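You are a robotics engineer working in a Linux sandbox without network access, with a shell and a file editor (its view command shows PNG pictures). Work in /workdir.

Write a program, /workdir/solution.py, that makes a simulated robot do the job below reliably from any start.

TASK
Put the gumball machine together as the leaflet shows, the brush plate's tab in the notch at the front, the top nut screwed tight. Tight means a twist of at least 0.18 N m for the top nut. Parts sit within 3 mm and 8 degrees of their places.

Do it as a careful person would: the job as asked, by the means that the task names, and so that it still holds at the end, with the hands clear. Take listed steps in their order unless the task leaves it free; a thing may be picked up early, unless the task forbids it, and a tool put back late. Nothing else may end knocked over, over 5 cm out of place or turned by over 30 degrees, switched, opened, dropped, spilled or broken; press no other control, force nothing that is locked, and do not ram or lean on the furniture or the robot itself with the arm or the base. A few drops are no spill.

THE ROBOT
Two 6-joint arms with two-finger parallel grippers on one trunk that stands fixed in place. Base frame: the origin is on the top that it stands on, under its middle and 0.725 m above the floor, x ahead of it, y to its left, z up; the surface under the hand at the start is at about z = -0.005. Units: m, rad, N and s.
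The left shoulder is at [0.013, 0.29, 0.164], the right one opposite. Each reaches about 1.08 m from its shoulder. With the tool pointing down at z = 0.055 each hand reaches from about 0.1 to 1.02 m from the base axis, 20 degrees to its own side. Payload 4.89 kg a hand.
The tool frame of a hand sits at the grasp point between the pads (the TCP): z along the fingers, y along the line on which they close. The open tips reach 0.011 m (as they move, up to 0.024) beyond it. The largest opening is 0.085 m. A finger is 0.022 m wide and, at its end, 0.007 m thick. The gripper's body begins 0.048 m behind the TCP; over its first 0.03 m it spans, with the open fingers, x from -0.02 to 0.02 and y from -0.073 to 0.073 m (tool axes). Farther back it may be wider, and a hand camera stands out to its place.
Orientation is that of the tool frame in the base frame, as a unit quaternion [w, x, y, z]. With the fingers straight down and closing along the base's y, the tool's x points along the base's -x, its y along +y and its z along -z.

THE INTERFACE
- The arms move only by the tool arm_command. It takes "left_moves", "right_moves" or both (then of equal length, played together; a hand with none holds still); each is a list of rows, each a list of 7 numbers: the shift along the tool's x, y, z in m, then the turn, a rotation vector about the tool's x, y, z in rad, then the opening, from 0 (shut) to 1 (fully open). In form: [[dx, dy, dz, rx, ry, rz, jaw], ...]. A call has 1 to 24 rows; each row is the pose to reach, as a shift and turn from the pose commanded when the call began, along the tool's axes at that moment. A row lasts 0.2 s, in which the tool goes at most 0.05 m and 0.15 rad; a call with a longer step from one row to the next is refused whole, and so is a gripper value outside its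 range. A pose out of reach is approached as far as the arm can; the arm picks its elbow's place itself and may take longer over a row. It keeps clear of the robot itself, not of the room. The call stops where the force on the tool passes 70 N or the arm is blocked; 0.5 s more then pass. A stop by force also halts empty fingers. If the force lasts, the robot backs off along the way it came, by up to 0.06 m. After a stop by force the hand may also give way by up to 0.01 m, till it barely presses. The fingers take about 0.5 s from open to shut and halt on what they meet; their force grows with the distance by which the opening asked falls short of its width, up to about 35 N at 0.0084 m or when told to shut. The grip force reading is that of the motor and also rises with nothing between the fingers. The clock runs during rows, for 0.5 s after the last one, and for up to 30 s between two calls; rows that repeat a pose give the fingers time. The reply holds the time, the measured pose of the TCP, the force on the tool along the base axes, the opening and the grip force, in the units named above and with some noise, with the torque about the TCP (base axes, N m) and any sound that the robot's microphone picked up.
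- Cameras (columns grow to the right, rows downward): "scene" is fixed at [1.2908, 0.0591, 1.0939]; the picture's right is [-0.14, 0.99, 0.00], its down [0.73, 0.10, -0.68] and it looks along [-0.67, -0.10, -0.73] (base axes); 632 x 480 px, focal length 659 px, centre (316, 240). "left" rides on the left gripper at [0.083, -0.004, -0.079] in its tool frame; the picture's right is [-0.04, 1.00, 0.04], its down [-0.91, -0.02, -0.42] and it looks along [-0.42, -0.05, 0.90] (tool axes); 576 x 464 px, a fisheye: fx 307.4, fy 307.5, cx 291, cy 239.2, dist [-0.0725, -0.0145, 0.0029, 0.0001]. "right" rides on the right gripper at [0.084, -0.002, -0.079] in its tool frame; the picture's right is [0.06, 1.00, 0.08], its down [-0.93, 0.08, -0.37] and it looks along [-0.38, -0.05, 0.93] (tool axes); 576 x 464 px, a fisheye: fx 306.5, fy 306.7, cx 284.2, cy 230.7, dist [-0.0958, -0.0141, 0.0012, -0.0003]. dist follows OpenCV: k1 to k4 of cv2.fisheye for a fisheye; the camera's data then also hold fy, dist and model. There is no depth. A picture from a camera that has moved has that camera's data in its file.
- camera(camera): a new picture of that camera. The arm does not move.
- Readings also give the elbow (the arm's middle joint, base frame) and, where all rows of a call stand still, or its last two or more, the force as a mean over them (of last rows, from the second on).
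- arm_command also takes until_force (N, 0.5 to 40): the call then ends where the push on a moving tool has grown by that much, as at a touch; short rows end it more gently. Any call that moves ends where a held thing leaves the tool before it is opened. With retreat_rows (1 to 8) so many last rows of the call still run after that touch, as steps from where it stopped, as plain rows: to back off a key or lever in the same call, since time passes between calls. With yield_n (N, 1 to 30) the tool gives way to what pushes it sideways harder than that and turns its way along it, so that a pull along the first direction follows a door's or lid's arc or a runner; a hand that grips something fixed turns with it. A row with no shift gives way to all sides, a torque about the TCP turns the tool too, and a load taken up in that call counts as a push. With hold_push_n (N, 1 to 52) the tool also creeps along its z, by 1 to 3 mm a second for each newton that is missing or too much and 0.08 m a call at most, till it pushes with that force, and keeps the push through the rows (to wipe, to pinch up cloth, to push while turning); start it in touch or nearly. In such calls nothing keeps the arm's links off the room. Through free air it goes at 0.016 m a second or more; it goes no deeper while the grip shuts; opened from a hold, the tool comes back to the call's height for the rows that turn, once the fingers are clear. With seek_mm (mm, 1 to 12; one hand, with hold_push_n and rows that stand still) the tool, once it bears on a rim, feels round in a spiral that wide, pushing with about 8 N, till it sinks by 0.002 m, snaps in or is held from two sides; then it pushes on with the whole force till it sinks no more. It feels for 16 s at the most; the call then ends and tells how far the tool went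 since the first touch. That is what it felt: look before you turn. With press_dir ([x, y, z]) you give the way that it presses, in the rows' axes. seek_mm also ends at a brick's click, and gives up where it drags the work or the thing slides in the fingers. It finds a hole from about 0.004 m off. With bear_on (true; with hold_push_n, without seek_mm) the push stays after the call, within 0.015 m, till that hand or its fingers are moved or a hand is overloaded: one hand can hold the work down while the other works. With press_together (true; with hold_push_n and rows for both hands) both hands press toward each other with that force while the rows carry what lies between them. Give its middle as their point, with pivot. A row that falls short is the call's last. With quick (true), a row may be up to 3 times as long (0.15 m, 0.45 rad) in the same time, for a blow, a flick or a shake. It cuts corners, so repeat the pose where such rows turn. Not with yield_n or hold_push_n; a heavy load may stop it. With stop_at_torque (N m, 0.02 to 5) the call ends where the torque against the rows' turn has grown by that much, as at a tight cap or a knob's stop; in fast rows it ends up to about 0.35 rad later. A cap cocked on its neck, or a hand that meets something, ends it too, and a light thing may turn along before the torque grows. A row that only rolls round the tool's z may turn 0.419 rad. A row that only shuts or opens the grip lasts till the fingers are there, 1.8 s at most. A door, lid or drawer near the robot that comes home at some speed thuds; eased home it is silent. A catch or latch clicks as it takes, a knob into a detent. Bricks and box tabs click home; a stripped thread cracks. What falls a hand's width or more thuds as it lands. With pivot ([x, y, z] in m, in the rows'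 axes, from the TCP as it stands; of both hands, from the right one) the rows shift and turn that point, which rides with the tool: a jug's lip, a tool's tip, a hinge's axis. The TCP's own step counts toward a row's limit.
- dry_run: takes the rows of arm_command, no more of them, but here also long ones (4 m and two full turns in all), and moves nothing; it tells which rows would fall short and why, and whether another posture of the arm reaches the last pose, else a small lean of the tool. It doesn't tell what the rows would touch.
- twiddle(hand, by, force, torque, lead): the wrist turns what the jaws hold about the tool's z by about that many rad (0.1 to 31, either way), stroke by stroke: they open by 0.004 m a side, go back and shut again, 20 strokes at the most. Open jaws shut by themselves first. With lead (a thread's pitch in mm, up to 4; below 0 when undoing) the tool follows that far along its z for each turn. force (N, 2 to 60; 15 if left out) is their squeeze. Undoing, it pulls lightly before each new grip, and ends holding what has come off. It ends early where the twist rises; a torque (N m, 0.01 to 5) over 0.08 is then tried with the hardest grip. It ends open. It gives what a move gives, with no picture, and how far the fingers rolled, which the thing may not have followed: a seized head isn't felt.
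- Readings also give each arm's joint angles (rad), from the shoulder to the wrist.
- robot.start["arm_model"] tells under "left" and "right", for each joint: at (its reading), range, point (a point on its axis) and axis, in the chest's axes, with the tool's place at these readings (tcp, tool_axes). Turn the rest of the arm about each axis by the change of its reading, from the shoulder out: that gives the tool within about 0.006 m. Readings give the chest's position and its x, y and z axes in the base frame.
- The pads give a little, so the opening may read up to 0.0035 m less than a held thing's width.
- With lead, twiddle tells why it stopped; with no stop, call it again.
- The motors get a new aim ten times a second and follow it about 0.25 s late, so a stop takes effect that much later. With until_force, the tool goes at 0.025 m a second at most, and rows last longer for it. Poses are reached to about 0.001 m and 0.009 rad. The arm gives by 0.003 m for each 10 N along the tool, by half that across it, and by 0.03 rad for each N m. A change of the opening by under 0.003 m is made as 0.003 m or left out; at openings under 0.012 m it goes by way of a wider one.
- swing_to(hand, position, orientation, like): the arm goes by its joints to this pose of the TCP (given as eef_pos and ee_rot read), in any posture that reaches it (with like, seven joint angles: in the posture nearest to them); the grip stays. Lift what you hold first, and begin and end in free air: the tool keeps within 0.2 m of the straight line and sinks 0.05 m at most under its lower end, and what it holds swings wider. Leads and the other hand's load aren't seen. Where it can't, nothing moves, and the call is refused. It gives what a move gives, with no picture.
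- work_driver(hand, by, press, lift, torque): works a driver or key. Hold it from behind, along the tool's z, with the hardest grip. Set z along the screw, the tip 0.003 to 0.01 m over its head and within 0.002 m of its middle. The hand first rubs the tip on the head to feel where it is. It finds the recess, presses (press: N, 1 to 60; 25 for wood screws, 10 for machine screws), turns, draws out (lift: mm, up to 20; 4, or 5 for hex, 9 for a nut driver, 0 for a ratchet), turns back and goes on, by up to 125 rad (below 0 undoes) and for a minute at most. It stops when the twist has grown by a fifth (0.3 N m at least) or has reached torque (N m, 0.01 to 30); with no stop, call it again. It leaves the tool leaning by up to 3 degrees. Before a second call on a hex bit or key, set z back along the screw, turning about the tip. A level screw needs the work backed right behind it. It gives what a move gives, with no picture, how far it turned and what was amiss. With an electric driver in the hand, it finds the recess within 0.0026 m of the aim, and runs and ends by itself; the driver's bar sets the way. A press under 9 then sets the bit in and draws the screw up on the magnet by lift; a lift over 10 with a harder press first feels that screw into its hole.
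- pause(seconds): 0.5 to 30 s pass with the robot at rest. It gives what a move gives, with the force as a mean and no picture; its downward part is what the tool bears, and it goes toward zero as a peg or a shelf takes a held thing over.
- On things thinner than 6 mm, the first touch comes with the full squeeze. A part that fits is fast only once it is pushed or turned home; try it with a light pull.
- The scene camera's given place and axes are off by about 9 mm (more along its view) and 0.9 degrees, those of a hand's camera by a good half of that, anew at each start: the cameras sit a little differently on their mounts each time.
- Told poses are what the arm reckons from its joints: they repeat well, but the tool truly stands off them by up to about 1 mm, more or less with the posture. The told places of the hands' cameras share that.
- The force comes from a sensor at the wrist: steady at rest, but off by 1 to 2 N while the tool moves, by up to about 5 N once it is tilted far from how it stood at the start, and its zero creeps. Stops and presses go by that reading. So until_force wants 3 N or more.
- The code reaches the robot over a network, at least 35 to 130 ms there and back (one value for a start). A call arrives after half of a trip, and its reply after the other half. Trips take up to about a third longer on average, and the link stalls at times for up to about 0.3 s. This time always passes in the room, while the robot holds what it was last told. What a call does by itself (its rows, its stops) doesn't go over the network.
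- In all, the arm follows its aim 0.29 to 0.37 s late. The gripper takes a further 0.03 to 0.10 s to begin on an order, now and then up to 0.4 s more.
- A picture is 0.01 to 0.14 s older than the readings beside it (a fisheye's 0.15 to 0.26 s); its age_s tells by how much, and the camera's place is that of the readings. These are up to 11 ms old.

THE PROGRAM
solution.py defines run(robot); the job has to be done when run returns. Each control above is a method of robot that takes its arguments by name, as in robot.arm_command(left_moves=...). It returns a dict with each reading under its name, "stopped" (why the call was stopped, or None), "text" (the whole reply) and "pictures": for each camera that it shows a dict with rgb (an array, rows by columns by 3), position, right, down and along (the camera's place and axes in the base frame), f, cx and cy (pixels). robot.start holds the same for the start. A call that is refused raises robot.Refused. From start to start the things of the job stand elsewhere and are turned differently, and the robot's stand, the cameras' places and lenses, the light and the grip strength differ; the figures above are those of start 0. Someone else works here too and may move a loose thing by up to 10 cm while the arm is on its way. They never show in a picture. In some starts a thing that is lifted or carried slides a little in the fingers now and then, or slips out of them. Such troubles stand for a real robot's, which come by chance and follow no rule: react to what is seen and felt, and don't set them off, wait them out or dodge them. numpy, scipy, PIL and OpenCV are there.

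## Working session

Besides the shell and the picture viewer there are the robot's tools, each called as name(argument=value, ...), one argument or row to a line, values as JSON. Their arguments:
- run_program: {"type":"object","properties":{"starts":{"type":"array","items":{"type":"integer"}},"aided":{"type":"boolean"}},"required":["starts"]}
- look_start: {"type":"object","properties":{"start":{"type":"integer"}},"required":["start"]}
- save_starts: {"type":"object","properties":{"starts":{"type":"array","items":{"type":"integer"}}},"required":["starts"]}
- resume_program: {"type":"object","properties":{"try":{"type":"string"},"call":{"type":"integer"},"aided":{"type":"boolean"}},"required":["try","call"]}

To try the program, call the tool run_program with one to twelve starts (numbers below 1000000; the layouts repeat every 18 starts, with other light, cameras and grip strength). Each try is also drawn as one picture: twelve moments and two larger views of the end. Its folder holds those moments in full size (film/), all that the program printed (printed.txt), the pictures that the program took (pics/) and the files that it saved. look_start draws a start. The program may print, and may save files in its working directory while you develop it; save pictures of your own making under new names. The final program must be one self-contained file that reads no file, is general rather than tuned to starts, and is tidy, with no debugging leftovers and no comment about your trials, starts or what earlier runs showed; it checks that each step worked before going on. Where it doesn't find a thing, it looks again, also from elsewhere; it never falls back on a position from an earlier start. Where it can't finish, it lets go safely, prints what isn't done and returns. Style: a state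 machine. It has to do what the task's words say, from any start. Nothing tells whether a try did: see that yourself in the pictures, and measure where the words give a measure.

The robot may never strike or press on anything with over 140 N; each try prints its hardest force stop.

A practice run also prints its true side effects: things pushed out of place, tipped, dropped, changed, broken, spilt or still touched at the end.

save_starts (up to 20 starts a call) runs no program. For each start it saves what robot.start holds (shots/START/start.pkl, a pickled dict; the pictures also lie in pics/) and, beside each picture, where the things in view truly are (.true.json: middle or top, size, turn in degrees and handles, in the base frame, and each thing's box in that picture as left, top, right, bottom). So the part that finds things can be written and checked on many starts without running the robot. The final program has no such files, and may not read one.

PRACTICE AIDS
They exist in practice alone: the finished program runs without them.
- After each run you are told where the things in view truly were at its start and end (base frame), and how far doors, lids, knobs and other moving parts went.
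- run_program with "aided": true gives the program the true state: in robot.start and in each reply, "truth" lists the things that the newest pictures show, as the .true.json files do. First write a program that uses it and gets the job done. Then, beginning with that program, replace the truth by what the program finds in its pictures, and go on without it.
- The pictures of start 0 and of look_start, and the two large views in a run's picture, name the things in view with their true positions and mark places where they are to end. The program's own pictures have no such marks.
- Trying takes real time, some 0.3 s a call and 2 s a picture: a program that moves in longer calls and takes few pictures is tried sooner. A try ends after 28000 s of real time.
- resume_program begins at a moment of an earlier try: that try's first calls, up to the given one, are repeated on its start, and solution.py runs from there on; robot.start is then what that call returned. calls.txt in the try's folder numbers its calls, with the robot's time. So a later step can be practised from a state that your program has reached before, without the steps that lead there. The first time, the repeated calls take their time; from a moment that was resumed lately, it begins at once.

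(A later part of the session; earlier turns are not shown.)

```bash
cd /workdir && head -c 29000 src/i_job.py
```

```text
# ---------------------------------------------------------------------------------------------
# The job
# ---------------------------------------------------------------------------------------------

class State(Enum):
    SURVEY = auto()     # find the base, the parts and the leaflets
    CHOOSE = auto()     # choose a hand and a grip for the next part
    APPROACH = auto()   # go over the part and look at it again
    GRASP = auto()
    STAND_UP = auto()   # turn a globe upright that lay on its side
    SET_DOWN = auto()   # put it on the table, to take it anew
    CARRY = auto()      # bring it over the rod
    AIM = auto()        # look at the machine and at the part in the hand
    LOWER = auto()      # feel the way down to its seat
    RELEASE = auto()
    PRESS = auto()      # push the gasket home
    SCREW = auto()      # start the nut on its thread
    TIGHTEN = auto()
    INSPECT = auto()    # see that the part sits in its place
    NEXT = auto()       # go on to the next part
    RETRY = auto()      # lift the part off the machine, to aim anew
    RECOVER = auto()    # get the hand free after a step that failed
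    SEEK = auto()       # find a part that was lost
    FINISH = auto()
    DONE = auto()


TOUCH = 4               # N; a touch that the force sensor tells from its noise
MOST_SETBACKS = 7       # for each part
TAPS = np.concatenate([0.0007 * ring * heading(all_round(6 * ring)) for ring in (1, 2, 3)])
THREAD_PITCH = 1.0      # mm


class Job:
    """Each state is the method of that name; it returns the next state, or raises Trouble."""

    def __init__(self, robot):
        self.bench = Bench(robot)
        self.state, self.setbacks = State.SURVEY, 0
        self.grip, self.failed = None, []   # the grip in use; those that came to nothing on this part
        self.spot = None                    # where the part is to be set down; None: it goes on the machine
        self.way_back = None                # the spot and the yaw at which it was taken off the table
        self.lost_at = None
        self.fit_error = np.eye(4)          # of a free fit to the part in the hand

    def run(self):
        while self.state is not State.DONE:
            self.state = self.act()

    def act(self):
        try:
            return getattr(self, self.state.name.lower())()
        except Trouble as trouble:
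            print(f"{self.state.name}: {trouble}")
            self.setbacks += 1
            if self.setbacks > MOST_SETBACKS + 2 or self.grip is None:
                return State.FINISH
            self.failed.append(self.grip)
            return State.RETRY if self.state in (State.LOWER, State.SCREW) and self.setbacks % 2 else State.RECOVER

    @property
    def step(self):
        return STEPS[len(self.bench.built)]

    @property
    def part(self):
        return self.step.part

    @property
    def hand(self):
        return self.grip.hand

    @property
    def base(self):
        return self.bench.things[BASE]

    def metres(self, size):
        return size * self.bench.scale * MM

    def height(self):
        """Where the held part's foot is on the machine."""
        return (self.hand.carried().position[2] - self.base.position[2]) / self.metres(1)

    def over_part(self, height):
        grip, middle = self.grip, self.bench.things[self.part].middle
        foot = middle + self.metres(self.part.middle_height) * tool_axes(grip.pick_yaw, grip.tip)[:, 2]
        return grip.stance(foot + height * grip.way_out, grip.pick_yaw, self.bench.scale, grip.tip)

    def holding_at(self, height):
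        """The tool's pose that holds the part upright over its goal, with its foot at this height."""
        goal, held = self.base.pose if self.spot is None else self.spot, self.hand.load.pose
        tool = frame(axes=tool_axes(self.grip.place_yaw, self.grip.lean))
        tool = turned(tool, tilt_of(tool @ held) * unit(np.cross((tool @ held)[:3, 2], UP)), np.zeros(3))
        if self.part.period:
            likenesses = 360 / self.part.period
            tool = turned(tool, wrap(likenesses * (yaw_of(goal) - yaw_of(tool @ held))) / likenesses * UP, np.zeros(3))
        return shifted(tool, goal[:3, 3] + self.metres(height) * UP - (tool @ held)[:3, 3])

    def rise(self, **options):
        """Go straight up: off the table, or off the machine till all is over its rod; whether it was stopped."""
        hand = self.hand
        lowest = hand.carried().position if hand.load else apply(hand.pose(), (-PAD_HALF_WIDTH, 0, PAD_TIP))
        at_machine = length((lowest - self.base.position)[:2]) < 0.08
        way = self.bench.table + (self.metres(OVER_ROD) if at_machine else LOW if hand.load else 0.15) - lowest[2]
        return way > 0.002 and hand.move(shifted(hand.pose(), way * UP), rest=1, **options)

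    # The part in the hand

    def free_fit(self, thing, view, pinch):
        """The held part, fitted with all the freedom that it has between the pads."""
        axes = self.hand.pose()[:3, :3].T
        turns = [0.1 * axes[1], 0.02 * np.cross(axes[1], UP), 0.1 * bool(self.part.period) * UP]
        for reach in (0.006, 0):
            thing = thing.fitted([view], may_move(0.005 * axes, turns), reach, pinch)
        return thing

    def pinch(self):
        """The point at which the pads hold the part."""
        aside = self.grip.side * self.metres(self.step.aside) * self.hand.pose()[:3, 1]
        return self.hand.carried().point(self.step.low + 5) + aside

    def check_hold(self):
        """See whether the part has slid in the fingers; the view that was taken for it."""
        hand, view, pinch = self.hand, self.bench.look(self.hand), self.pinch()
        was, (_, across, along) = hand.carried(), hand.pose()[:3, :3].T
        guesses = [replace(was, pose=shifted(turned(was.pose, sag * DEG * across, pinch), slide * along))
                   for slide in (0, 0.007) for sag in (0, -8, 8)]
        free = max((self.free_fit(guess, view, pinch) for guess in guesses), key=lambda thing: thing.agreement)
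        # One view tells the depth poorly, and the tilt of a flat part too: these change only on clear evidence.
        turns = [0.05 * bool(self.part.period) * UP]
        if self.part in (SLEEVE, GLOBE):
            turns = [0.05 * across, 0.02 * np.cross(across, UP)]
        freedom = may_move([0.001 * across, 0.005 * along], turns)
        thing = was.fitted([view], freedom, 0.008, pinch)
        moved = replace(free, pose=free.pose @ self.fit_error)
        change = inverse(thing.pose) @ moved.pose
        if free.agreement > thing.agreement + 0.08 and (tilt_of(change) > 2.5 * DEG or length(change[:3, 3]) > 0.002):
            thing = moved.fitted([view], freedom, 0.002, pinch)
        if max(thing.agreement, free.agreement) < 0.3 or tilt_of(thing.pose) > 20 * DEG:
            raise Trouble(f"the {self.part.name} sits badly in the fingers")
        hand.load = replace(thing, pose=inverse(hand.pose()) @ thing.pose)
        return view

    # From the table to the machine

    def survey(self):
        self.bench.survey()
        return State.CHOOSE

    def choose(self):
        plan = plan_righting if self.bench.things[self.part].part.lying else plan_carry
        self.grip, self.spot = plan(self.bench, self.step, self.failed)
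        return State.APPROACH

    def approach(self):
        bench, hand, part = self.bench, self.hand, self.part
        goal = self.base.point(OVER_ROD) if self.spot is None else self.spot[:3, 3]
        bench.make_way(hand, [self.over_part(HOVER), self.over_part(0),
                              self.grip.stance(goal, self.grip.place_yaw, bench.scale)])
        hand.opening = MAX_OPENING
        if bench.on_machine(bench.things[part].position):
            bench.travel(hand, self.over_part((self.base.point(OVER_ROD) - bench.things[part].position)[2]))
            return State.GRASP
        for height in (HOVER, 0.035):
            bench.travel(hand, self.over_part(height), [part])
            view, was = bench.look(hand), bench.things[part]
            thing = was.fitted([view], on_the_level(was.part), 0.007)
            if thing.agreement < (0.3 if self.grip.tip else 0.45) or length(thing.middle - was.middle) > 0.008:
                print(f"the {part.name} is not where it was")
                bench.track_down(part, [view], np.append(was.middle[:2], bench.table))
                return State.CHOOSE
            if self.grip.tip:
                break
            bench.things[part] = thing
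        return State.GRASP

    def grasp(self):
        bench, hand, part, width = self.bench, self.hand, self.part, self.metres(self.step.width)
        hand.grip(width + 0.016)
        goal = hand.arm.pose(self.over_part(0))
        hand.move(shifted(goal, 0.025 * self.grip.way_out))
        if hand.feel(goal[:3, 3] - hand.pose()[:3, 3], TOUCH):
            if length((hand.pose() - goal)[:3, 3]) > 0.003:
                raise Trouble(f"the fingers met something on their way to the {part.name}")
            hand.move(shifted(hand.pose(), 0.002 * self.grip.way_out))
        if not -0.0035 < hand.grip(0) - width < 0.003 or hand.shut():
            raise Trouble(f"the fingers did not close on the {part.name}")
        thing = bench.things.pop(part)
        hand.load = replace(thing, pose=inverse(hand.pose()) @ thing.pose)
        if self.grip.tip:
            return State.STAND_UP
        view = bench.look(hand)
        thing = thing.fitted([view], on_the_level(part), 0.005)
        hand.load = replace(thing, pose=inverse(hand.pose()) @ thing.pose)
        self.fit_error = inverse(self.free_fit(thing, view, self.pinch()).pose) @ thing.pose
        if not bench.on_machine(thing.position):
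            self.way_back = thing.pose, self.grip.pick_yaw
        hand.move(shifted(hand.pose(), 0.015 * UP), 0.04)
        self.rise()
        self.check_hold()
        return State.CARRY if self.spot is None else State.SET_DOWN

    def stand_up(self):
        hand, turn = self.hand, -self.grip.tip * self.hand.pose()[:3, 1]
        self.grip.tip, self.way_back = 0.0, (self.spot, self.grip.place_yaw)
        middle = hand.carried().middle
        foot = frame(middle - self.metres(GLOBE.middle_height) * UP)
        hand.load = Thing(GLOBE, inverse(turned(hand.pose(), turn, middle)) @ foot, self.bench.scale)
        hand.move(shifted(hand.pose(), LOW * UP), 0.05)
        hand.play([turned(hand.pose(), share * turn, hand.carried().middle) for share in np.linspace(0, 1, 24)])
        return State.SET_DOWN

    def let_go(self):
        self.hand.load = None
        self.hand.move(shifted(self.hand.pose(), 0.0005 * UP))
        self.hand.grip(self.metres(self.step.width) + 0.012)

    def set_down(self):
        self.bench.carry(self.hand, self.holding_at(LOW / self.metres(1)), 0)
        with contextlib.suppress(Trouble):
            self.check_hold()
        self.hand.move(self.holding_at(30), rest=1)
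        if not self.hand.feel(-self.metres(38) * UP, TOUCH):
            raise Trouble(f"the {self.part.name} met no table")
        thing = self.hand.carried()
        self.lost_at = np.append(thing.position[:2], self.bench.table)
        self.bench.things[self.part] = replace(thing, pose=upright(self.lost_at, yaw_of(thing.pose)))
        self.let_go()
        self.rise()
        return State.SEEK if self.setbacks else State.CHOOSE

    def carry(self):
        self.bench.carry(self.hand, self.holding_at(OVER_ROD), self.metres(BASE.radius + self.part.radius + 30))
        return State.AIM

    # Onto the machine

    def seated(self, step):
        """A step's part as it is to sit on the machine."""
        return Thing(step.part, shifted(self.base.pose, self.metres(step.seat) * UP), self.bench.scale)

    def look_past(self, view, guide):
        """Two views of the guide past the held part, with the hand turned as it is for this view."""
        bench, hand, above = self.bench, self.hand, self.hand.pose()
        shifts = np.concatenate([reach * heading(all_round(18)) for reach in (0.03, 0.06, 0.09, 0.12)])
        stances = np.array([hand.arm.stance_of(shifted(above, shift)) for shift in shifts])
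        room = bench.space(hand).clearance(np.linspace(hand.stance(), stances, 6))
        view = view.without(hand.carried().solids())
        sight = [replace(guide, pose=shifted(guide.pose, -shift)).outline(view)[3] for shift in shifts]
        sight = np.where(room.min(0) > min(0.004, room[0, 0] - 0.001), sight, 0)
        worth = np.outer(sight, sight) * np.minimum(length(shifts - shifts[:, None]), 0.15)
        views = []
        for chosen in np.unravel_index(np.argmax(worth), worth.shape):
            hand.follow([hand.stance(), stances[chosen]])
            views.append(bench.look(hand).without(hand.carried().solids()))
        return views

    def aim(self):
        guide = self.seated(STEPS[PARTS.index(LID)]) if LID in self.bench.built else self.base
        views = self.look_past(self.check_hold(), guide)
        seen = guide.fitted(views, on_the_level(guide.part, 0.001), 0.006)
        if seen.agreement < 0.4:
            raise Trouble("the machine is not where it was")
        self.base.pose = seen.pose @ inverse(guide.pose) @ self.base.pose
        self.base.pose[2, 3] = self.bench.table
        self.hand.move(self.holding_at(OVER_ROD), rest=1)
        self.check_hold()
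        return State.LOWER

    def lower(self):
        hand, step = self.hand, self.step
        while self.height() > step.entry + 9:
            if hand.move(self.holding_at(max(self.height() - 100, step.entry + 6)), 0.025, until_force=6):
                raise Trouble(f"the {self.part.name} met something above its guide")
        self.check_hold()
        line = self.holding_at(step.entry + 4)
        hand.move(line, rest=1)
        deepest, taps, tap = np.inf, [], np.zeros(3)
        while True:
            way = (line[:3, 3] + tap - hand.pose()[:3, 3]) * (1, 1, 0)
            touched = hand.feel(way - self.metres(min(self.height() - step.stop + 6, 45)) * UP, TOUCH)
            if self.height() < step.stop - 4.5:
                raise Trouble(f"the {self.part.name} met nothing at its seat")
            if touched and self.height() < step.stop + (2.5 if self.part is NUT else 4):
                return State.SCREW if self.part is NUT else State.RELEASE
            if touched:
                if self.height() < deepest - 2:
                    deepest, taps, line = self.height(), list(TAPS), shifted(hand.pose(), 0.002 * UP)
                if not taps:
                    raise Trouble(f"the {self.part.name} does not go down to its seat")
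                tap = taps.pop(0)
                hand.move(shifted(line, tap), rest=1)

    def release(self):
        self.let_go()
        self.rise()
        return State.PRESS if self.part is GASKET else State.INSPECT

    def press(self):
        """Walk the gasket down the collar with the shut fingers, on two opposite sides by turns."""
        hand, stances = plan_press(self.bench)
        self.grip.hand, poses, tops = hand, [hand.arm.pose(stance) for stance in stances], [OVER_COLLAR, 98]
        hand.grip(0)
        self.bench.make_way(hand, [raised(stances[0], 0.16), *stances[::5]])
        self.bench.travel(hand, raised(stances[0], 0.16))
        hand.move(poses[0], rest=1)
        for force in range(14, 41, 3):
            hand.feel(self.metres(tops[-1] - 4 - force / 3 - OVER_COLLAR) * UP, force)
            tops.append(OVER_COLLAR + (hand.pose()[2, 3] - poses[0][2, 3]) / self.metres(1))
            hand.move(poses[0])
            if max(tops[-2:]) < self.step.seat + 10:
                self.rise()
                return State.INSPECT
            hand.play(poses + poses[-1:])
            poses.reverse()
        raise Trouble("the gasket does not go home")

    def screw(self):
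        hand, axis, stroke = self.hand, self.hand.carried().position, 2.5
        for angle in (max(stroke - 2.9 - hand.stance()[TURN], 0.3), -stroke):
            hand.play([turned(hand.pose(), share * angle * UP, axis) for share in np.linspace(0.05, 1, 20)],
                      hold_push_n=4)
        before = self.height()
        hand.feel(0.006 * UP, 7)
        if self.height() > before + 1.5:
            raise Trouble("the top nut did not catch its thread")
        self.let_go()
        return State.TIGHTEN

    def tighten(self):
        hand, rolled, tight = self.hand, 0.0, 0
        if length((hand.pose()[:3, 3] - self.base.position)[:2]) > 0.005 or abs(hand.stance()[LEAN]) > 0.1:
            above = self.grip.stance(self.base.point(OVER_ROD + 15), self.grip.place_yaw, self.bench.scale)
            self.bench.make_way(hand, [above])
            self.bench.travel(hand, above)
        for torque in (0.28, 0.28, 0.28, 0.28, 0.25, 0.22, 0.22):
            foot = max(self.step.stop - THREAD_PITCH * rolled / (2 * np.pi), self.step.seat)
            yaw = azimuth(hand.pose()[:3, 1]) - np.pi / 2
            hand.move(frame(self.base.point(foot + 7) + PAD_TIP * UP, tool_axes(yaw, 0)))
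            reply = self.bench.link.call("twiddle", hand=hand.side, by=15, torque=torque, lead=THREAD_PITCH)
            hand.opening = float(hand.read("width"))
            rolled += reply["fingers rolled"]
            tight = tight + 1 if "torque asked" in (reply["stopped"] or "") else 0
            if tight == 2:
                hand.move(shifted(hand.pose(), 0.04 * UP))
                return State.INSPECT
        raise Trouble("the top nut does not come tight")

    def sits(self, thing):
        """Whether a part was seen to be in its place."""
        error, likenesses = inverse(self.seated(self.step).pose) @ thing.pose, 360 / (self.part.period or 1)
        return (thing.agreement > 0.35 and length(error[:3, 3]) < 0.003 and tilt_of(error) < 5 * DEG
                and abs(wrap(likenesses * yaw_of(error))) < likenesses * 6 * DEG)

    def inspect(self):
        self.hand.grip(MAX_OPENING)
        seen = self.seated(self.step).fitted([self.bench.look(self.hand)], on_the_level(self.part), 0.003)
        if not self.sits(seen):
            raise Trouble(f"the {self.part.name} does not show in its place")
        return State.NEXT

    def next(self):
        self.bench.things.pop(self.part, None)
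        self.bench.built.append(self.part)
        self.setbacks, self.failed = 0, []
        return State.CHOOSE if len(self.bench.built) < len(STEPS) else State.FINISH

    # When a step has failed

    def retry(self):
        if not self.hand.load or self.hand.shut() or self.rise(until_force=10):
            return State.RECOVER
        return State.AIM

    def recover(self):
        hand = self.hand
        if hand.load and not hand.shut() and not self.rise(until_force=10):
            self.spot, yaw = self.way_back
            self.grip = replace(self.grip, place_yaw=yaw)
            return State.SET_DOWN
        last_seen = hand.carried() if hand.load else self.bench.things.get(self.part, self.base)
        self.lost_at = np.append(last_seen.middle[:2], self.bench.table)
        if hand.opening < MAX_OPENING:
            self.let_go()
            hand.move(shifted(hand.pose(), 0.03 * self.grip.way_out))
            self.rise()
            hand.grip(MAX_OPENING)
        return State.SEEK

    def find_on_machine(self, views):
        """The part as it lies on its seat, or has stuck above that."""
        seated, step = self.seated(self.step), self.step
        heights = np.arange(0, {GASKET: 25, GLOBE: 18}.get(self.part, 8), 3.5)
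        guesses = [replace(seated, pose=seated.pose @ upright(self.metres(height) * UP, yaw * DEG))
                   for height in heights for yaw in np.arange(0, step.part.period or 1, 6)]
        thing = max(guesses, key=lambda guess: guess.promise(views, 0.002))
        turns = 0.05 * np.diag([self.part is not NUT] * 2 + [bool(self.part.period)])
        for reach in (0.01 if step.aside else 0.002, 0):
            thing = thing.fitted(views, may_move(0.005 * np.eye(3), turns), reach)
        return thing

    def seek(self):
        if self.setbacks > MOST_SETBACKS:
            return State.FINISH
        bench, part = self.bench, self.part
        views = bench.check_base(self.step.seat + part.middle_height)
        if not bench.find(part, views):
            thing = self.find_on_machine(views)
            if thing.agreement > 0.45:
                offset = apply(inverse(self.base.sized), thing.position) / MM
                if part in (GASKET, NUT) and length(offset[:2]) < 4 and offset[2] < self.step.stop + 1.5:
                    bench.things.pop(part, None)
                    return State.PRESS if part is GASKET else State.TIGHTEN
                bench.things[part] = thing
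                return State.NEXT if self.sits(thing) else State.CHOOSE
        bench.track_down(part, views, self.lost_at)
        return State.CHOOSE

    def finish(self):
        for hand in self.bench.hands:
            with contextlib.suppress(Trouble):
                if hand.load:
                    hand.feel((self.bench.table - 0.005 - hand.carried().position[2]) * UP, TOUCH)
                    self.let_go()
                    self.rise()
                self.bench.draw_in(hand)
        missing = [part.name for part in PARTS if part not in self.bench.built]
        print("not fitted: " + ", ".join(missing) if missing else "the gumball machine is put together")
        return State.DONE


def run(robot):
    Job(robot).run()
```

```bash
cd /workdir && ls dev && cat dev/build.sh dev/wrap.py dev/brief.sh dev/ed.py dev/pics.py; ls runs | tail -20
```

```text
brief.sh
build.sh
cam0.py
dims.py
ed.py
harness.py
mini.py
mktruth.py
mont.py
off.py
pics.py
probe_around.py
t_find.py
t_none.py
t_plan.py
t_press.py
t_relay.py
truth.json
wrap.py
#!/bin/bash
# usage: build.sh "python statements" [extra file]
cd /workdir; cat src/*.py dev/wrap.py $2 > solution.py; echo "$1" >> solution.py; python -c "import ast;ast.parse(open('solution.py').read())"


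# ---- development wrapper ----
import pickle,time,os,sys,glob,traceback
np.set_printoptions(precision=4,suppress=True,linewidth=200)
class Dv: calls=0;robot=None;pics=0;job=None;stop=None;resume=None;scene=()
def _ids(): return {**{'P'+k:v for k,v in globals().items() if isinstance(v,Part)},**{'S%d'%i:s for i,s in enumerate(STEPS)},**{'T'+s.name:s for s in State},**{'C'+k:v for k,v in globals().items() if isinstance(v,type) and v.__module__==Part.__module__},'robot':Dv.robot}
def dump(o,f):
    I={id(v):k for k,v in _ids().items() if v is not None}
    class P(pickle.Pickler):
        def persistent_id(s,x): return I.get(id(x))
    with open(f,'wb') as h: P(h).dump(o)
def undump(f):
    I=_ids()
    class U(pickle.Unpickler):
        def persistent_load(s,k): return I[k]
    return U(open(f,'rb')).load()
Lens.__getstate__=lambda s:{**{k:v for k,v in vars(s).items() if k!='all_rays'},'_shape':s.all_rays.shape}
def _set(s,d): h,w,_=d.pop('_shape');vars(s).update(d);s.all_rays=s.rays(np.stack(np.meshgrid(np.arange(w),np.arange(h)),-1))
Lens.__setstate__=_set
View.__getstate__=lambda s:{k:v for k,v in vars(s).items() if k in('rgb','lens','told','balls','solids')}
def _setv(s,d): vars(s).update(d);s.smooth=cv2.GaussianBlur(s.rgb.astype(np.float32),(0,0),0.8);s.clear=s.unblocked()
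View.__setstate__=_setv
def note(tag,*a):
    if a and isinstance(a[0],Thing):
        t,w=a[:2];R=a[2][:3,:3] if len(a)>2 else np.eye(3)
        print('   ',tag,t.part.name,'pic',Dv.pics-1,'agree %.2f seen %.2f'%(t.agreement,t.seen),'shift',((t.position-w.position)@R*1e3).round(2),'turn',(rotation_vector(t.pose[:3,:3]@w.pose[:3,:3].T)@R/DEG).round(2),'at',t.position)
    else: print('   ',tag,*a)
_call=Link.call
def call(s,control,**k):
    Dv.calls+=1;r=_call(s,control,**k)
    with open('replies.txt','a') as f: f.write(f'--- {Dv.calls} {control} { {a:b for a,b in k.items() if "moves" not in a} }\n{r.get("text")}\n')
    for l in r.get('text','').split('\n'):
        if re_sound(l): print('    !',Dv.calls,l)
    return r
def re_sound(l): return any(w in l for w in('sound','heard','click','thud','crack','left the','slip'))
Link.call=call
_look=Bench.look
def look(s,hand):
    v=_look(s,hand);j=Dv.job
    dump(dict(view=v,side=hand.side,tool=hand.pose(),state=j.state.name,things=s.things,built=s.built,held=hand.load,grip=j.grip and {k:v for k,v in vars(j.grip).items() if k!='hand'},scale=s.scale,table=s.table,call=Dv.calls,readings={k:v for k,v in s.link.readings.items() if k not in('pictures','arm_model')}),'pic%03d.pkl'%Dv.pics);Dv.pics+=1
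    return v
Bench.look=look
_act=Job.act
def act(s):
    n=len(s.bench.built)
    rd=s.bench.link.readings;s.bench.link.readings={k:v for k,v in rd.items() if k!='pictures'}
    dump((s,Dv.calls,Dv.pics),'state%d.pkl'%Dv.calls) if not os.path.exists('state%d.pkl'%Dv.calls) else None
    print('[call %d t %.0f real %.0f] %d %s'%(Dv.calls,rd['time'],time.time()-Dv.t0,n,s.state.name),flush=True)
    if Dv.stop and (n,s.state.name)==Dv.stop and Dv.acted: return State.DONE
    Dv.acted=True
    r=_act(s)
    if s.state is State.CHOOSE and s.grip: print('    grip',s.grip.hand.side,s.grip.hold,s.grip.side,'yaws %.0f %.0f room %.0f'%(s.grip.pick_yaw/DEG,s.grip.place_yaw/DEG,s.grip.room*1e3),'' if s.spot is None else s.spot[:2,3])
    return r
Job.act=act
def run(robot):
    Dv.robot=robot;Dv.t0=time.time();Dv.acted=False
    if Dv.resume:
        Dv.job,Dv.calls,Dv.pics=undump(glob.glob('/workdir/runs/%s*/state%d.pkl'%Dv.resume)[0]);Dv.job.bench.link.readings=robot.start
    else: Dv.job=Job(robot)
    try: (probe if 'probe' in globals() else Job.run)(Dv.job)
    except Exception: traceback.print_exc(file=sys.stdout)
def tru(j,*names):
    r=j.bench.link.call('camera',camera='scene')
    print('    TRUE',[(t['name'],t['centre'],t['foot_top_z'],t['yaw']) for t in r.get('truth',[]) if any(n in t['name'] for n in names)])

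NM={'lid':'gumball machine lid','base':'gumball machine base'}
def vs_truth(t):
    T=[x for x in (getattr(Dv,'truth',None) or []) if x['name']==NM.get(t.part.name,t.part.name)]
    if not T: return ''
    c=apply(t.sized,np.array([{'brush plate':16.5,'base':6.3}.get(t.part.name,0),0,t.part.height/2])*MM)
    return 'true-est %s'%((np.array(T[0]['centre'])-c)*1e3).round(0)+(' yaw %.0f'%(wrap((360/t.part.period)*((T[0]['yaw']-90)*DEG-yaw_of(t.pose)))*t.part.period/360/DEG) if t.part.period else '')
_call2=Link.call
def call2(s,control,**k):
    r=_call2(s,control,**k)
    if control=='camera': Dv.truth=r.get('truth')
    if control=='twiddle': print('    twiddle',k['torque'],r['fingers rolled'],r['stopped'])
    return r
Link.call=call2
_fit=Thing.fitted
def fitted(s,*a,**k):
    r=_fit(s,*a,**k);who=sys._getframe(1).f_code.co_name
    if who in('approach','grasp','aim','inspect','find_on_machine','check_base'): print('    fit %s pic %d agree %.2f seen %.2f shift'%(s.part.name,Dv.pics-1,r.agreement,r.seen),((r.position-s.position)*1e3).round(1),'yaw %.1f'%(wrap(yaw_of(r.pose)-yaw_of(s.pose))/DEG),vs_truth(r))
    if who=='free_fit': Dv.free=max(getattr(Dv,'free',0),r.agreement)
    return r
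Thing.fitted=fitted
_ch=Job.check_hold
def check_hold(s):
    w=s.hand.load;Dv.free=0
    try: return _ch(s)
    finally:
        t=s.hand.load;p=s.step.low+5;d=(t.point(p)-w.point(p))*1e3;a=rotation_vector(t.pose[:3,:3]@w.pose[:3,:3].T)/DEG
        print('    %s pic %d agree %.2f free %.2f slide'%('SLID' if length(d)>1.5 or length(a)>2 else 'hold',Dv.pics-1,t.agreement,Dv.free),d.round(1),'turn',a.round(1),vs_truth(s.hand.carried()))
Job.check_hold=check_hold
_feel=Hand.feel
def feel(s,shift,force):
    f=s.read('force');r=_feel(s,shift,force);j=Dv.job
    if j.state.name!='GRASP' or r: print('    feel',r,'h %.1f'%(j.height() if s.load else (apply(s.pose(),(-PAD_HALF_WIDTH,0,PAD_TIP))[2]-j.bench.table)/j.metres(1)),'df',(s.read('force')-f).round(1))
    return r
Hand.feel=feel

_follow=Hand.follow
def follow(s,path,*a):
    if s.load and sys._getframe(1).f_code.co_name!='look_past': print('    route',np.array(path)[:,:4].round(2).tolist() if a else 'planner')
    return _follow(s,path,*a)
Hand.follow=follow
_find=Bench.find
def find(s,part,views,*a,**k):
    r=_find(s,part,views,*a,**k)
    if Dv.job and Dv.job.state.name!='SURVEY': t=s.things.get(part);print('    find',part.name,'pic',Dv.pics-1,r and ('%.2f'%t.agreement,t.part.lying,t.middle,t.pose[:3,2],vs_truth(t)))
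    return r
Bench.find=find
#!/bin/bash
# troubles of runs
for d in /workdir/runs/$1*; do echo "== $d"; grep -n -E '^[A-Z_]+:|^the |^not |SLID|  ! |Traceback|Error' $d/printed.txt | cut -c1-150 | head -${2:-25}; done
def edit(f,*pairs):
    s=open('/workdir/src/'+f).read()
    for a,b in pairs:
        assert s.count(a)==1,(f,a,s.count(a))
        s=s.replace(a,b)
    open('/workdir/src/'+f,'w').write(s)
def between(f,a,b,new):
    s=open('/workdir/src/'+f).read();i=s.index(a);j=s.index(b,i) if b else len(s)
    open('/workdir/src/'+f,'w').write(s[:i]+new+s[j:])
exec(open('/workdir/dev/off.py').read())
exec(open('/workdir/dev/wrap.py').read())
def pic(run,i): return undump(glob.glob(f'/workdir/runs/{run}*/pic{i:03d}.pkl')[0])
def held(p): return replace(p['held'],pose=p['tool']@p['held'].pose)
def show(run,I,cols=3,scale=.8): mont([pic(run,i)['view'].rgb for i in I],cols,scale=scale)
if len(sys.argv)>2 and sys.argv[0].endswith('pics.py'):
    if os.path.exists('/tmp/v.png'): os.remove('/tmp/v.png')
    show(sys.argv[1],[int(a) for a in sys.argv[2:]])
def state(run,c): return undump(glob.glob(f'/workdir/runs/{run}*/state{c}.pkl')[0])[0]
def sideview(p,h=(60,110),r=70,res=.2,g=5,c=None):
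    v=p['view'];b=p['things'][BASE];s=p['scale'];c=b.position if c is None else c;a=azimuth(v.eye-c)
    return plane(dict(rgb=v.rgb),c,s*heading(a+np.pi/2),s*UP,(-r,r),h,res,.8,g,v.pixels)
026_start1
027_start1
028_start1
029_start1
030_start0
030_start4
031_start0
032_start0
033_start0
033_start2
033_start3
033_start5
033_start7
034_start1
034_start22
034_start7
035_start0
035_start10
035_start4
035_start8
```

```bash
cd /workdir && cat runs/035_start0/printed.txt | cut -c1-220 | head -150
```

```text
[call 0 t 0 real 0] 0 SURVEY
[call 31 t 82 real 90] 0 CHOOSE
    grip right (56, 6) 0 yaws 15 21 room 45 
[call 31 t 82 real 90] 0 APPROACH
    fit candy wheel pic 13 agree 1.00 seen 1.00 shift [1.2 1.1 0. ] yaw -0.2 true-est [-1. -0.  0.] yaw -0
    fit candy wheel pic 14 agree 1.00 seen 1.00 shift [-0.1  0.2  0. ] yaw -0.1 true-est [-1. -1.  0.] yaw 0
[call 36 t 100 real 102] 0 GRASP
    fit candy wheel pic 15 agree 1.00 seen 0.51 shift [-0.3  0.3  0. ] yaw -0.4 true-est [-1.  0.  0.] yaw -1
    hold pic 16 agree 0.79 free 0.79 slide [-0.   0.3 -0.5] turn [-0.2  0.   0.1] true-est [-1. -0. -1.] yaw -0
[call 44 t 110 real 112] 0 CARRY
    route planner
[call 46 t 118 real 121] 0 AIM
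    hold pic 17 agree 0.78 free 0.78 slide [-0.   0.   0.4] turn [-0.1 -0.   0.1] true-est [-1. -0.  0.] yaw 0
    fit base pic 19 agree 0.74 seen 1.24 shift [1.3 1.3 0.2] yaw -0.9 true-est [-2. -1. -0.] yaw 1
    hold pic 20 agree 0.85 free 0.85 slide [-0.  -0.1 -0.8] turn [-0.4  0.   0.3] true-est [-1. -1. -1.] yaw 0
[call 53 t 127 real 135] 0 LOWER
    hold pic 21 agree 0.84 free 0.84 slide [0.  0.1 0.6] turn [-0.  0.  0.] true-est [-1. -0. -0.] yaw 0
    feel False h 186.5 df [-0.3  0.1  0.6]
    feel False h 141.4 df [-0.3  1.   0.4]
    feel False h 96.3 df [ 0.5 -0.3 -1.2]
    feel True h 70.7 df [-0.3 -0.2  1. ]
[call 60 t 148 real 159] 0 RELEASE
[call 63 t 154 real 163] 0 INSPECT
    fit candy wheel pic 22 agree 0.89 seen 1.00 shift [-0.3 -0.1  0. ] yaw -1.5 true-est [-1. -0.  0.] yaw 1
[call 65 t 156 real 165] 0 NEXT
[call 65 t 156 real 165] 1 CHOOSE
    grip right (56, 5) 0 yaws 60 172 room 50 
[call 65 t 156 real 165] 1 APPROACH
    fit brush plate pic 23 agree 0.89 seen 1.00 shift [1.1 1.5 0. ] yaw 1.4 true-est [-2. -1. -1.] yaw 0
    fit brush plate pic 24 agree 0.86 seen 1.00 shift [-0.1 -0.   0. ] yaw 0.1 true-est [-2. -1. -1.] yaw 0
[call 69 t 164 real 172] 1 GRASP
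    fit brush plate pic 25 agree 0.77 seen 0.76 shift [-0.   0.2  0. ] yaw -0.3 true-est [-2. -1. -1.] yaw 1
    hold pic 26 agree 0.68 free 0.74 slide [-0.   0.1 -0.1] turn [-0.3  0.   0.2] true-est [-2. -1. -1.] yaw 1
[call 77 t 174 real 181] 1 CARRY
    route planner
[call 79 t 185 real 194] 1 AIM
    SLID pic 27 agree 0.65 free 0.68 slide [-1.2 -0.2  1.3] turn [-2.5 -1.3 -0.6] true-est [ 0. -1.  2.] yaw -0
    fit base pic 29 agree 0.78 seen 0.47 shift [-2.4 -2.2  0.3] yaw 0.8 true-est [ 1.  1. -0.] yaw 0
    SLID pic 30 agree 0.43 free 0.48 slide [ 0.   0.4 -4.1] turn [ 0.1 -0.  -0.1] true-est [ 5. -0. -2.] yaw -10
[call 86 t 193 real 206] 1 LOWER
    hold pic 31 agree 0.47 free 0.53 slide [-0.   0.1 -0.2] turn [-0.9  0.   0.6] true-est [ 4. -1. -1.] yaw -9
    feel False h 185.7 df [0.4 0.2 0.3]
    feel False h 140.2 df [0.3 0.3 0.1]
    feel False h 95.9 df [-0.2 -0.3 -0.1]
    feel True h 92.8 df [ 0.   0.7 -0.3]
    feel True h 92.0 df [-0.2  0.6  1.1]
    feel True h 91.6 df [0.7 0.1 1. ]
    feel True h 91.1 df [0.2 0.6 2.6]
    feel True h 91.1 df [ 0.2 -0.2  1.8]
    feel True h 90.9 df [0.7 0.1 1.8]
    feel True h 91.2 df [-0.9 -0.5  1.7]
    feel True h 92.8 df [-1.1  1.3  0. ]
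    feel True h 91.6 df [0.  0.3 2.6]
    feel True h 92.1 df [0.1 0.4 0.3]
    feel True h 91.3 df [-0.3  0.6  0.1]
    feel True h 91.2 df [0.3 0.5 1.6]
    feel True h 91.0 df [1.  0.7 2. ]
    feel True h 91.4 df [ 0.2 -0.7  1.6]
    feel True h 91.1 df [0.  0.4 1.5]
    feel True h 90.9 df [-0.1  0.1  2.4]
    feel True h 91.0 df [ 0.8 -1.5  1.8]
    feel True h 91.2 df [0.4 0.7 1.6]
    feel True h 91.5 df [-0.4  0.7  2.3]
    feel True h 91.9 df [0.6 0.8 0.8]
    feel True h 91.4 df [2.9 0.3 1.8]
    feel True h 91.6 df [2.9 2.8 2.9]
    feel True h 91.8 df [1.3 1.  0.8]
    feel True h 93.8 df [2.  2.1 1.5]
    feel True h 93.6 df [-0.2  0.7  0.8]
    feel True h 94.1 df [-0.7 -0.8  0.4]
    feel True h 93.7 df [-1.4  0.6  0.8]
    feel True h 94.2 df [-3.3 -0.5  1.5]
    feel True h 94.4 df [-3.4 -1.3  1.9]
    feel True h 94.6 df [-3.  -2.8  2. ]
    feel True h 94.2 df [-2.9 -2.9  0.3]
    feel True h 94.3 df [ 0.7 -3.   2. ]
    feel True h 94.0 df [-1.2 -2.3  0.6]
    feel True h 93.0 df [ 0.6 -4.4 -0.8]
    feel True h 94.3 df [ 0.5 -3.6  0.7]
    feel True h 93.9 df [ 2.3 -0.3  0. ]
    feel True h 93.5 df [ 1.7 -1.1  1.6]
LOWER: the brush plate does not go down to its seat
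[call 165 t 307 real 391] 1 RETRY
[call 166 t 315 real 400] 1 AIM
    hold pic 32 agree 0.45 free 0.50 slide [0.  0.3 0.3] turn [ 0.9 -0.  -0.6] true-est [ 5.  0. -0.] yaw -12
    fit base pic 34 agree 0.82 seen 0.89 shift [-0.2  0.1  0. ] yaw 0.5 true-est [ 1.  1. -0.] yaw -0
    hold pic 35 agree 0.46 free 0.48 slide [ 0.  -0.3 -0. ] turn [ 0.4 -0.  -0.2] true-est [ 4. -0.  0.] yaw -13
[call 173 t 324 real 414] 1 LOWER
    hold pic 36 agree 0.47 free 0.49 slide [-0.   0.3  0.1] turn [-0.1  0.   0.1] true-est [ 5.  0. -1.] yaw -12
    feel False h 185.8 df [-0.1  0.5  0.7]
    feel False h 141.1 df [ 0.2 -0.6 -0.4]
    feel False h 96.7 df [0.4 0.6 0. ]
    feel True h 91.0 df [-0.2  0.2 -0.2]
    feel True h 90.5 df [0.8 0.1 1.7]
    feel True h 90.5 df [ 0.3 -0.1  2. ]
    feel True h 90.2 df [ 0.  -1.   1.6]
    feel True h 90.3 df [0.  0.6 2.1]
    feel True h 89.9 df [1.1 0.7 2.8]
    feel True h 90.2 df [0.1 0.5 1.7]
    feel True h 90.1 df [-0.3  0.6  1. ]
    feel True h 90.0 df [0.3 0.2 2.7]
    feel True h 90.2 df [0.4 0.2 1.3]
    feel True h 90.3 df [1.3 0.2 2.6]
    feel True h 90.0 df [0.7 1.2 1.6]
    feel True h 90.5 df [0.6 0.7 0.7]
    feel True h 90.0 df [-0.1  0.8  1.8]
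    feel True h 90.0 df [-2.9 -1.7  0.7]
    feel True h 89.7 df [-0.3  1.3  0.3]
    feel True h 89.6 df [-2.2 -2.2  1.9]
    feel True h 90.0 df [0.5 0.2 2.1]
    feel True h 89.7 df [-0.1 -0.8  2. ]
    feel True h 89.8 df [1.8 2.1 2.3]
    feel True h 90.0 df [0.1 0.2 2. ]
    feel True h 91.5 df [2.4 0.  0.2]
    feel True h 92.7 df [ 0.9  1.6 -0.9]
    feel True h 90.7 df [ 0.6 -0.5  1.7]
    feel True h 90.7 df [-2.   0.1  2.8]
    feel True h 91.9 df [-0.9  0.2 -0.2]
    feel True h 92.8 df [-4.1  0.6  1.4]
    feel True h 91.4 df [-5.3  0.5 -0.9]
    feel True h 91.9 df [-5.9  0.   1.4]
    feel True h 92.2 df [-4.3 -2.9  1.3]
    feel True h 93.0 df [-1.1 -1.5  0.2]
    feel True h 92.2 df [-3.5 -2.5  0.2]
    feel True h 92.9 df [-1.1 -4.5  1.1]
    feel True h 92.7 df [-1.1 -2.4 -0.4]
    feel True h 93.6 df [ 1.9 -0.7 -0.6]
    feel True h 92.7 df [ 1.8 -1.  -2.2]
    feel True h 92.7 df [ 3.8  1.5 -3.1]
LOWER: the brush plate does not go down to its seat
[call 252 t 438 real 598] 1 RECOVER
[call 253 t 446 real 607] 1 SET_DOWN
    route planner
    SLID pic 37 agree 0.51 free 0.53 slide [-1.1 -0.8 -3.1] turn [-0.6  5.2  1.9] true-est [-3. -4. -3.] yaw -11
    feel True h 3.8 df [-0.2 -0.7  1. ]
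[call 261 t 467 real 631] 1 SEEK
    fit base pic 39 agree 0.73 seen 1.97 shift [1.1 0.6 0. ] yaw -0.5 true-est [ 0. -0. -0.] yaw 0
    find brush plate pic 39 ('0.59', 0.0, array([0.358 , 0.0093, 0.0035]), array([0., 0., 1.]), 'true-est [-1.  0. -1.] yaw 3')
    find brush plate pic 39 ('0.59', 0.0, array([0.358 , 0.0093, 0.0035]), array([0., 0., 1.]), 'true-est [-1.  0. -1.] yaw 3')
    find brush plate pic 41 ('0.83', 0.0, array([0.3569, 0.0079, 0.0035]), array([0., 0., 1.]), 'true-est [ 0.  1. -1.] yaw 1')
[call 271 t 494 real 654] 1 CHOOSE
    grip left (50, 0) 0 yaws 75 198 room 46 
[call 271 t 494 real 654] 1 APPROACH
    fit brush plate pic 42 agree 0.88 seen 1.00 shift [0.8 1.6 0. ] yaw 0.6 true-est [-1. -1. -1.] yaw 0
    fit brush plate pic 43 agree 0.87 seen 1.00 shift [ 0.3 -0.   0. ] yaw 0.2 true-est [-1. -1. -1.] yaw 0
[call 277 t 509 real 664] 1 GRASP
    fit brush plate pic 44 agree 0.82 seen 0.81 shift [ 0.1 -0.1  0. ] yaw -0.1 true-est [-1. -1. -1.] yaw 0
    hold pic 45 agree 0.82 free 0.81 slide [ 0. -0.  0.] turn [-0.1  0.   0.1] true-est [-1. -1. -1.] yaw 0
[call 285 t 519 real 673] 1 CARRY
    route planner
```

```bash
cd /workdir && sed -n 150,200p runs/035_start0/printed.txt | cut -c1-200; python dev/pics.py 035_start0 27 28 29 30 46 47 48 49 50; awk '/^--- (79|80|81|82|83|84|85|86) /{p=1} /^--- 87 /{p=0} p' runs/035_start0/replies.txt | grep -E '^---|right_(eef|force|moment|width|grasp)|stop'
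```

```text
    route planner
[call 288 t 536 real 691] 1 AIM
    SLID pic 46 agree 0.67 free 0.68 slide [ 0.7 -0.4 -0.7] turn [-1.9 -3.3 -2.3] true-est [ 2. -2.  0.] yaw 0
    fit base pic 48 agree 0.82 seen 1.52 shift [-1.3 -0.5 -0.5] yaw 0.1 true-est [1. 0. 0.] yaw 0
    hold pic 49 agree 0.34 free 0.43 slide [-0.   0.1 -0.1] turn [-0.1  0.   0.1] true-est [-1. -1. -0.] yaw 10
[call 295 t 544 real 703] 1 LOWER
    hold pic 50 agree 0.35 free 0.40 slide [-0.  -0.1  0.6] turn [ 0.1 -0.  -0.1] true-est [-1. -1. -1.] yaw 9
    feel False h 186.5 df [ 0.1 -0.3  0. ]
    feel False h 141.7 df [0.  0.4 0. ]
    feel False h 96.9 df [0.  0.  0.1]
    feel True h 91.7 df [-0.3 -0.5  0. ]
    feel True h 90.9 df [-0.2 -0.1  0.7]
    feel True h 90.7 df [ 0.3 -0.7  2. ]
    feel True h 90.5 df [-0.2 -0.6  1.1]
    feel True h 90.9 df [-0.2  0.2  1.1]
    feel True h 90.2 df [-0.1 -0.5  1.5]
    feel True h 90.3 df [ 0.  -0.2  1. ]
    feel True h 90.7 df [ 0.3 -0.4  2. ]
    feel True h 90.6 df [ 3.  -0.2  2.8]
    feel True h 90.5 df [0.5 2.2 1.6]
    feel True h 90.6 df [1.2 2.1 2.5]
    feel True h 90.4 df [0.  0.3 1.5]
    feel True h 90.4 df [-0.2 -0.9  0.9]
    feel True h 90.5 df [-0.9  0.   1.8]
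    feel True h 90.5 df [-0.4 -0.7  1.9]
    feel True h 89.5 df [-0.3 -0.4  1. ]
    feel True h 89.4 df [ 0.  -1.   1.8]
    feel True h 89.7 df [ 0.1 -0.8  1.5]
    feel True h 89.5 df [-0.1 -1.   1.3]
    feel True h 89.4 df [-0.3 -1.   1.8]
    feel True h 89.0 df [ 0.  -0.1  1.5]
    feel True h 89.1 df [ 0.1 -0.9  1.4]
    feel True h 88.9 df [ 0.9 -0.5  1.6]
    feel True h 89.0 df [-0.3 -0.4  1.5]
    feel True h 89.0 df [ 0.1 -0.4  1.9]
    feel True h 89.1 df [-0.3 -0.6  1.2]
    feel True h 89.1 df [-0.5 -1.1  2.3]
    feel True h 89.3 df [ 0.1 -0.7  1.1]
    feel True h 89.2 df [-1.4 -0.6  1.1]
    feel True h 89.0 df [-1.4 -2.5  1.9]
    feel True h 88.9 df [-0.1  0.9  2.3]
    feel True h 90.2 df [-0.2 -1.5  3.4]
    feel True h 90.4 df [ 0.3 -2.1  3.2]
    feel True h 90.3 df [ 3.5 -2.7  0.9]
    feel True h 89.9 df [ 4.5 -0.1  0.8]
    feel True h 89.4 df [ 2.2 -1.2  4.1]
    feel True h 89.0 df [ 2.3 -1.5  3.3]
    feel True h 89.3 df [2.7 1.2 3.5]
    feel True h 89.1 df [ 0.4 -0.2  1.9]
    feel True h 89.3 df [ 0.9 -0.3  0.3]
    feel True h 91.0 df [-1.7  0.5  0.5]
--- 79 arm_command {}
right_eef_pos: [0.318, -0.1408, 0.2807]
right_force: [-0.5, -0.2, 0.5]
right_moment: [-0.02, 0.09, 0.07]
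right_width: 0.0248
right_grasp_force: 34.7
--- 80 camera {'camera': 'right'}
--- 81 arm_command {}
right_eef_pos: [0.3234, -0.1704, 0.2807]
right_force: [-1.1, 0.6, 1.0]
right_moment: [-0.08, 0.1, -0.02]
right_width: 0.0239
right_grasp_force: 35.4
--- 82 camera {'camera': 'right'}
--- 83 arm_command {}
right_eef_pos: [0.2972, -0.2591, 0.2801]
right_force: [0.0, 0.2, 0.5]
right_moment: [-0.04, 0.13, 0.02]
right_width: 0.0235
right_grasp_force: 35.3
--- 84 camera {'camera': 'right'}
--- 85 arm_command {}
right_eef_pos: [0.3141, -0.144, 0.2821]
right_force: [-0.7, -0.9, 0.3]
right_moment: [0.02, 0.04, 0.16]
right_width: 0.0235
right_grasp_force: 35.3
--- 86 camera {'camera': 'right'}
```

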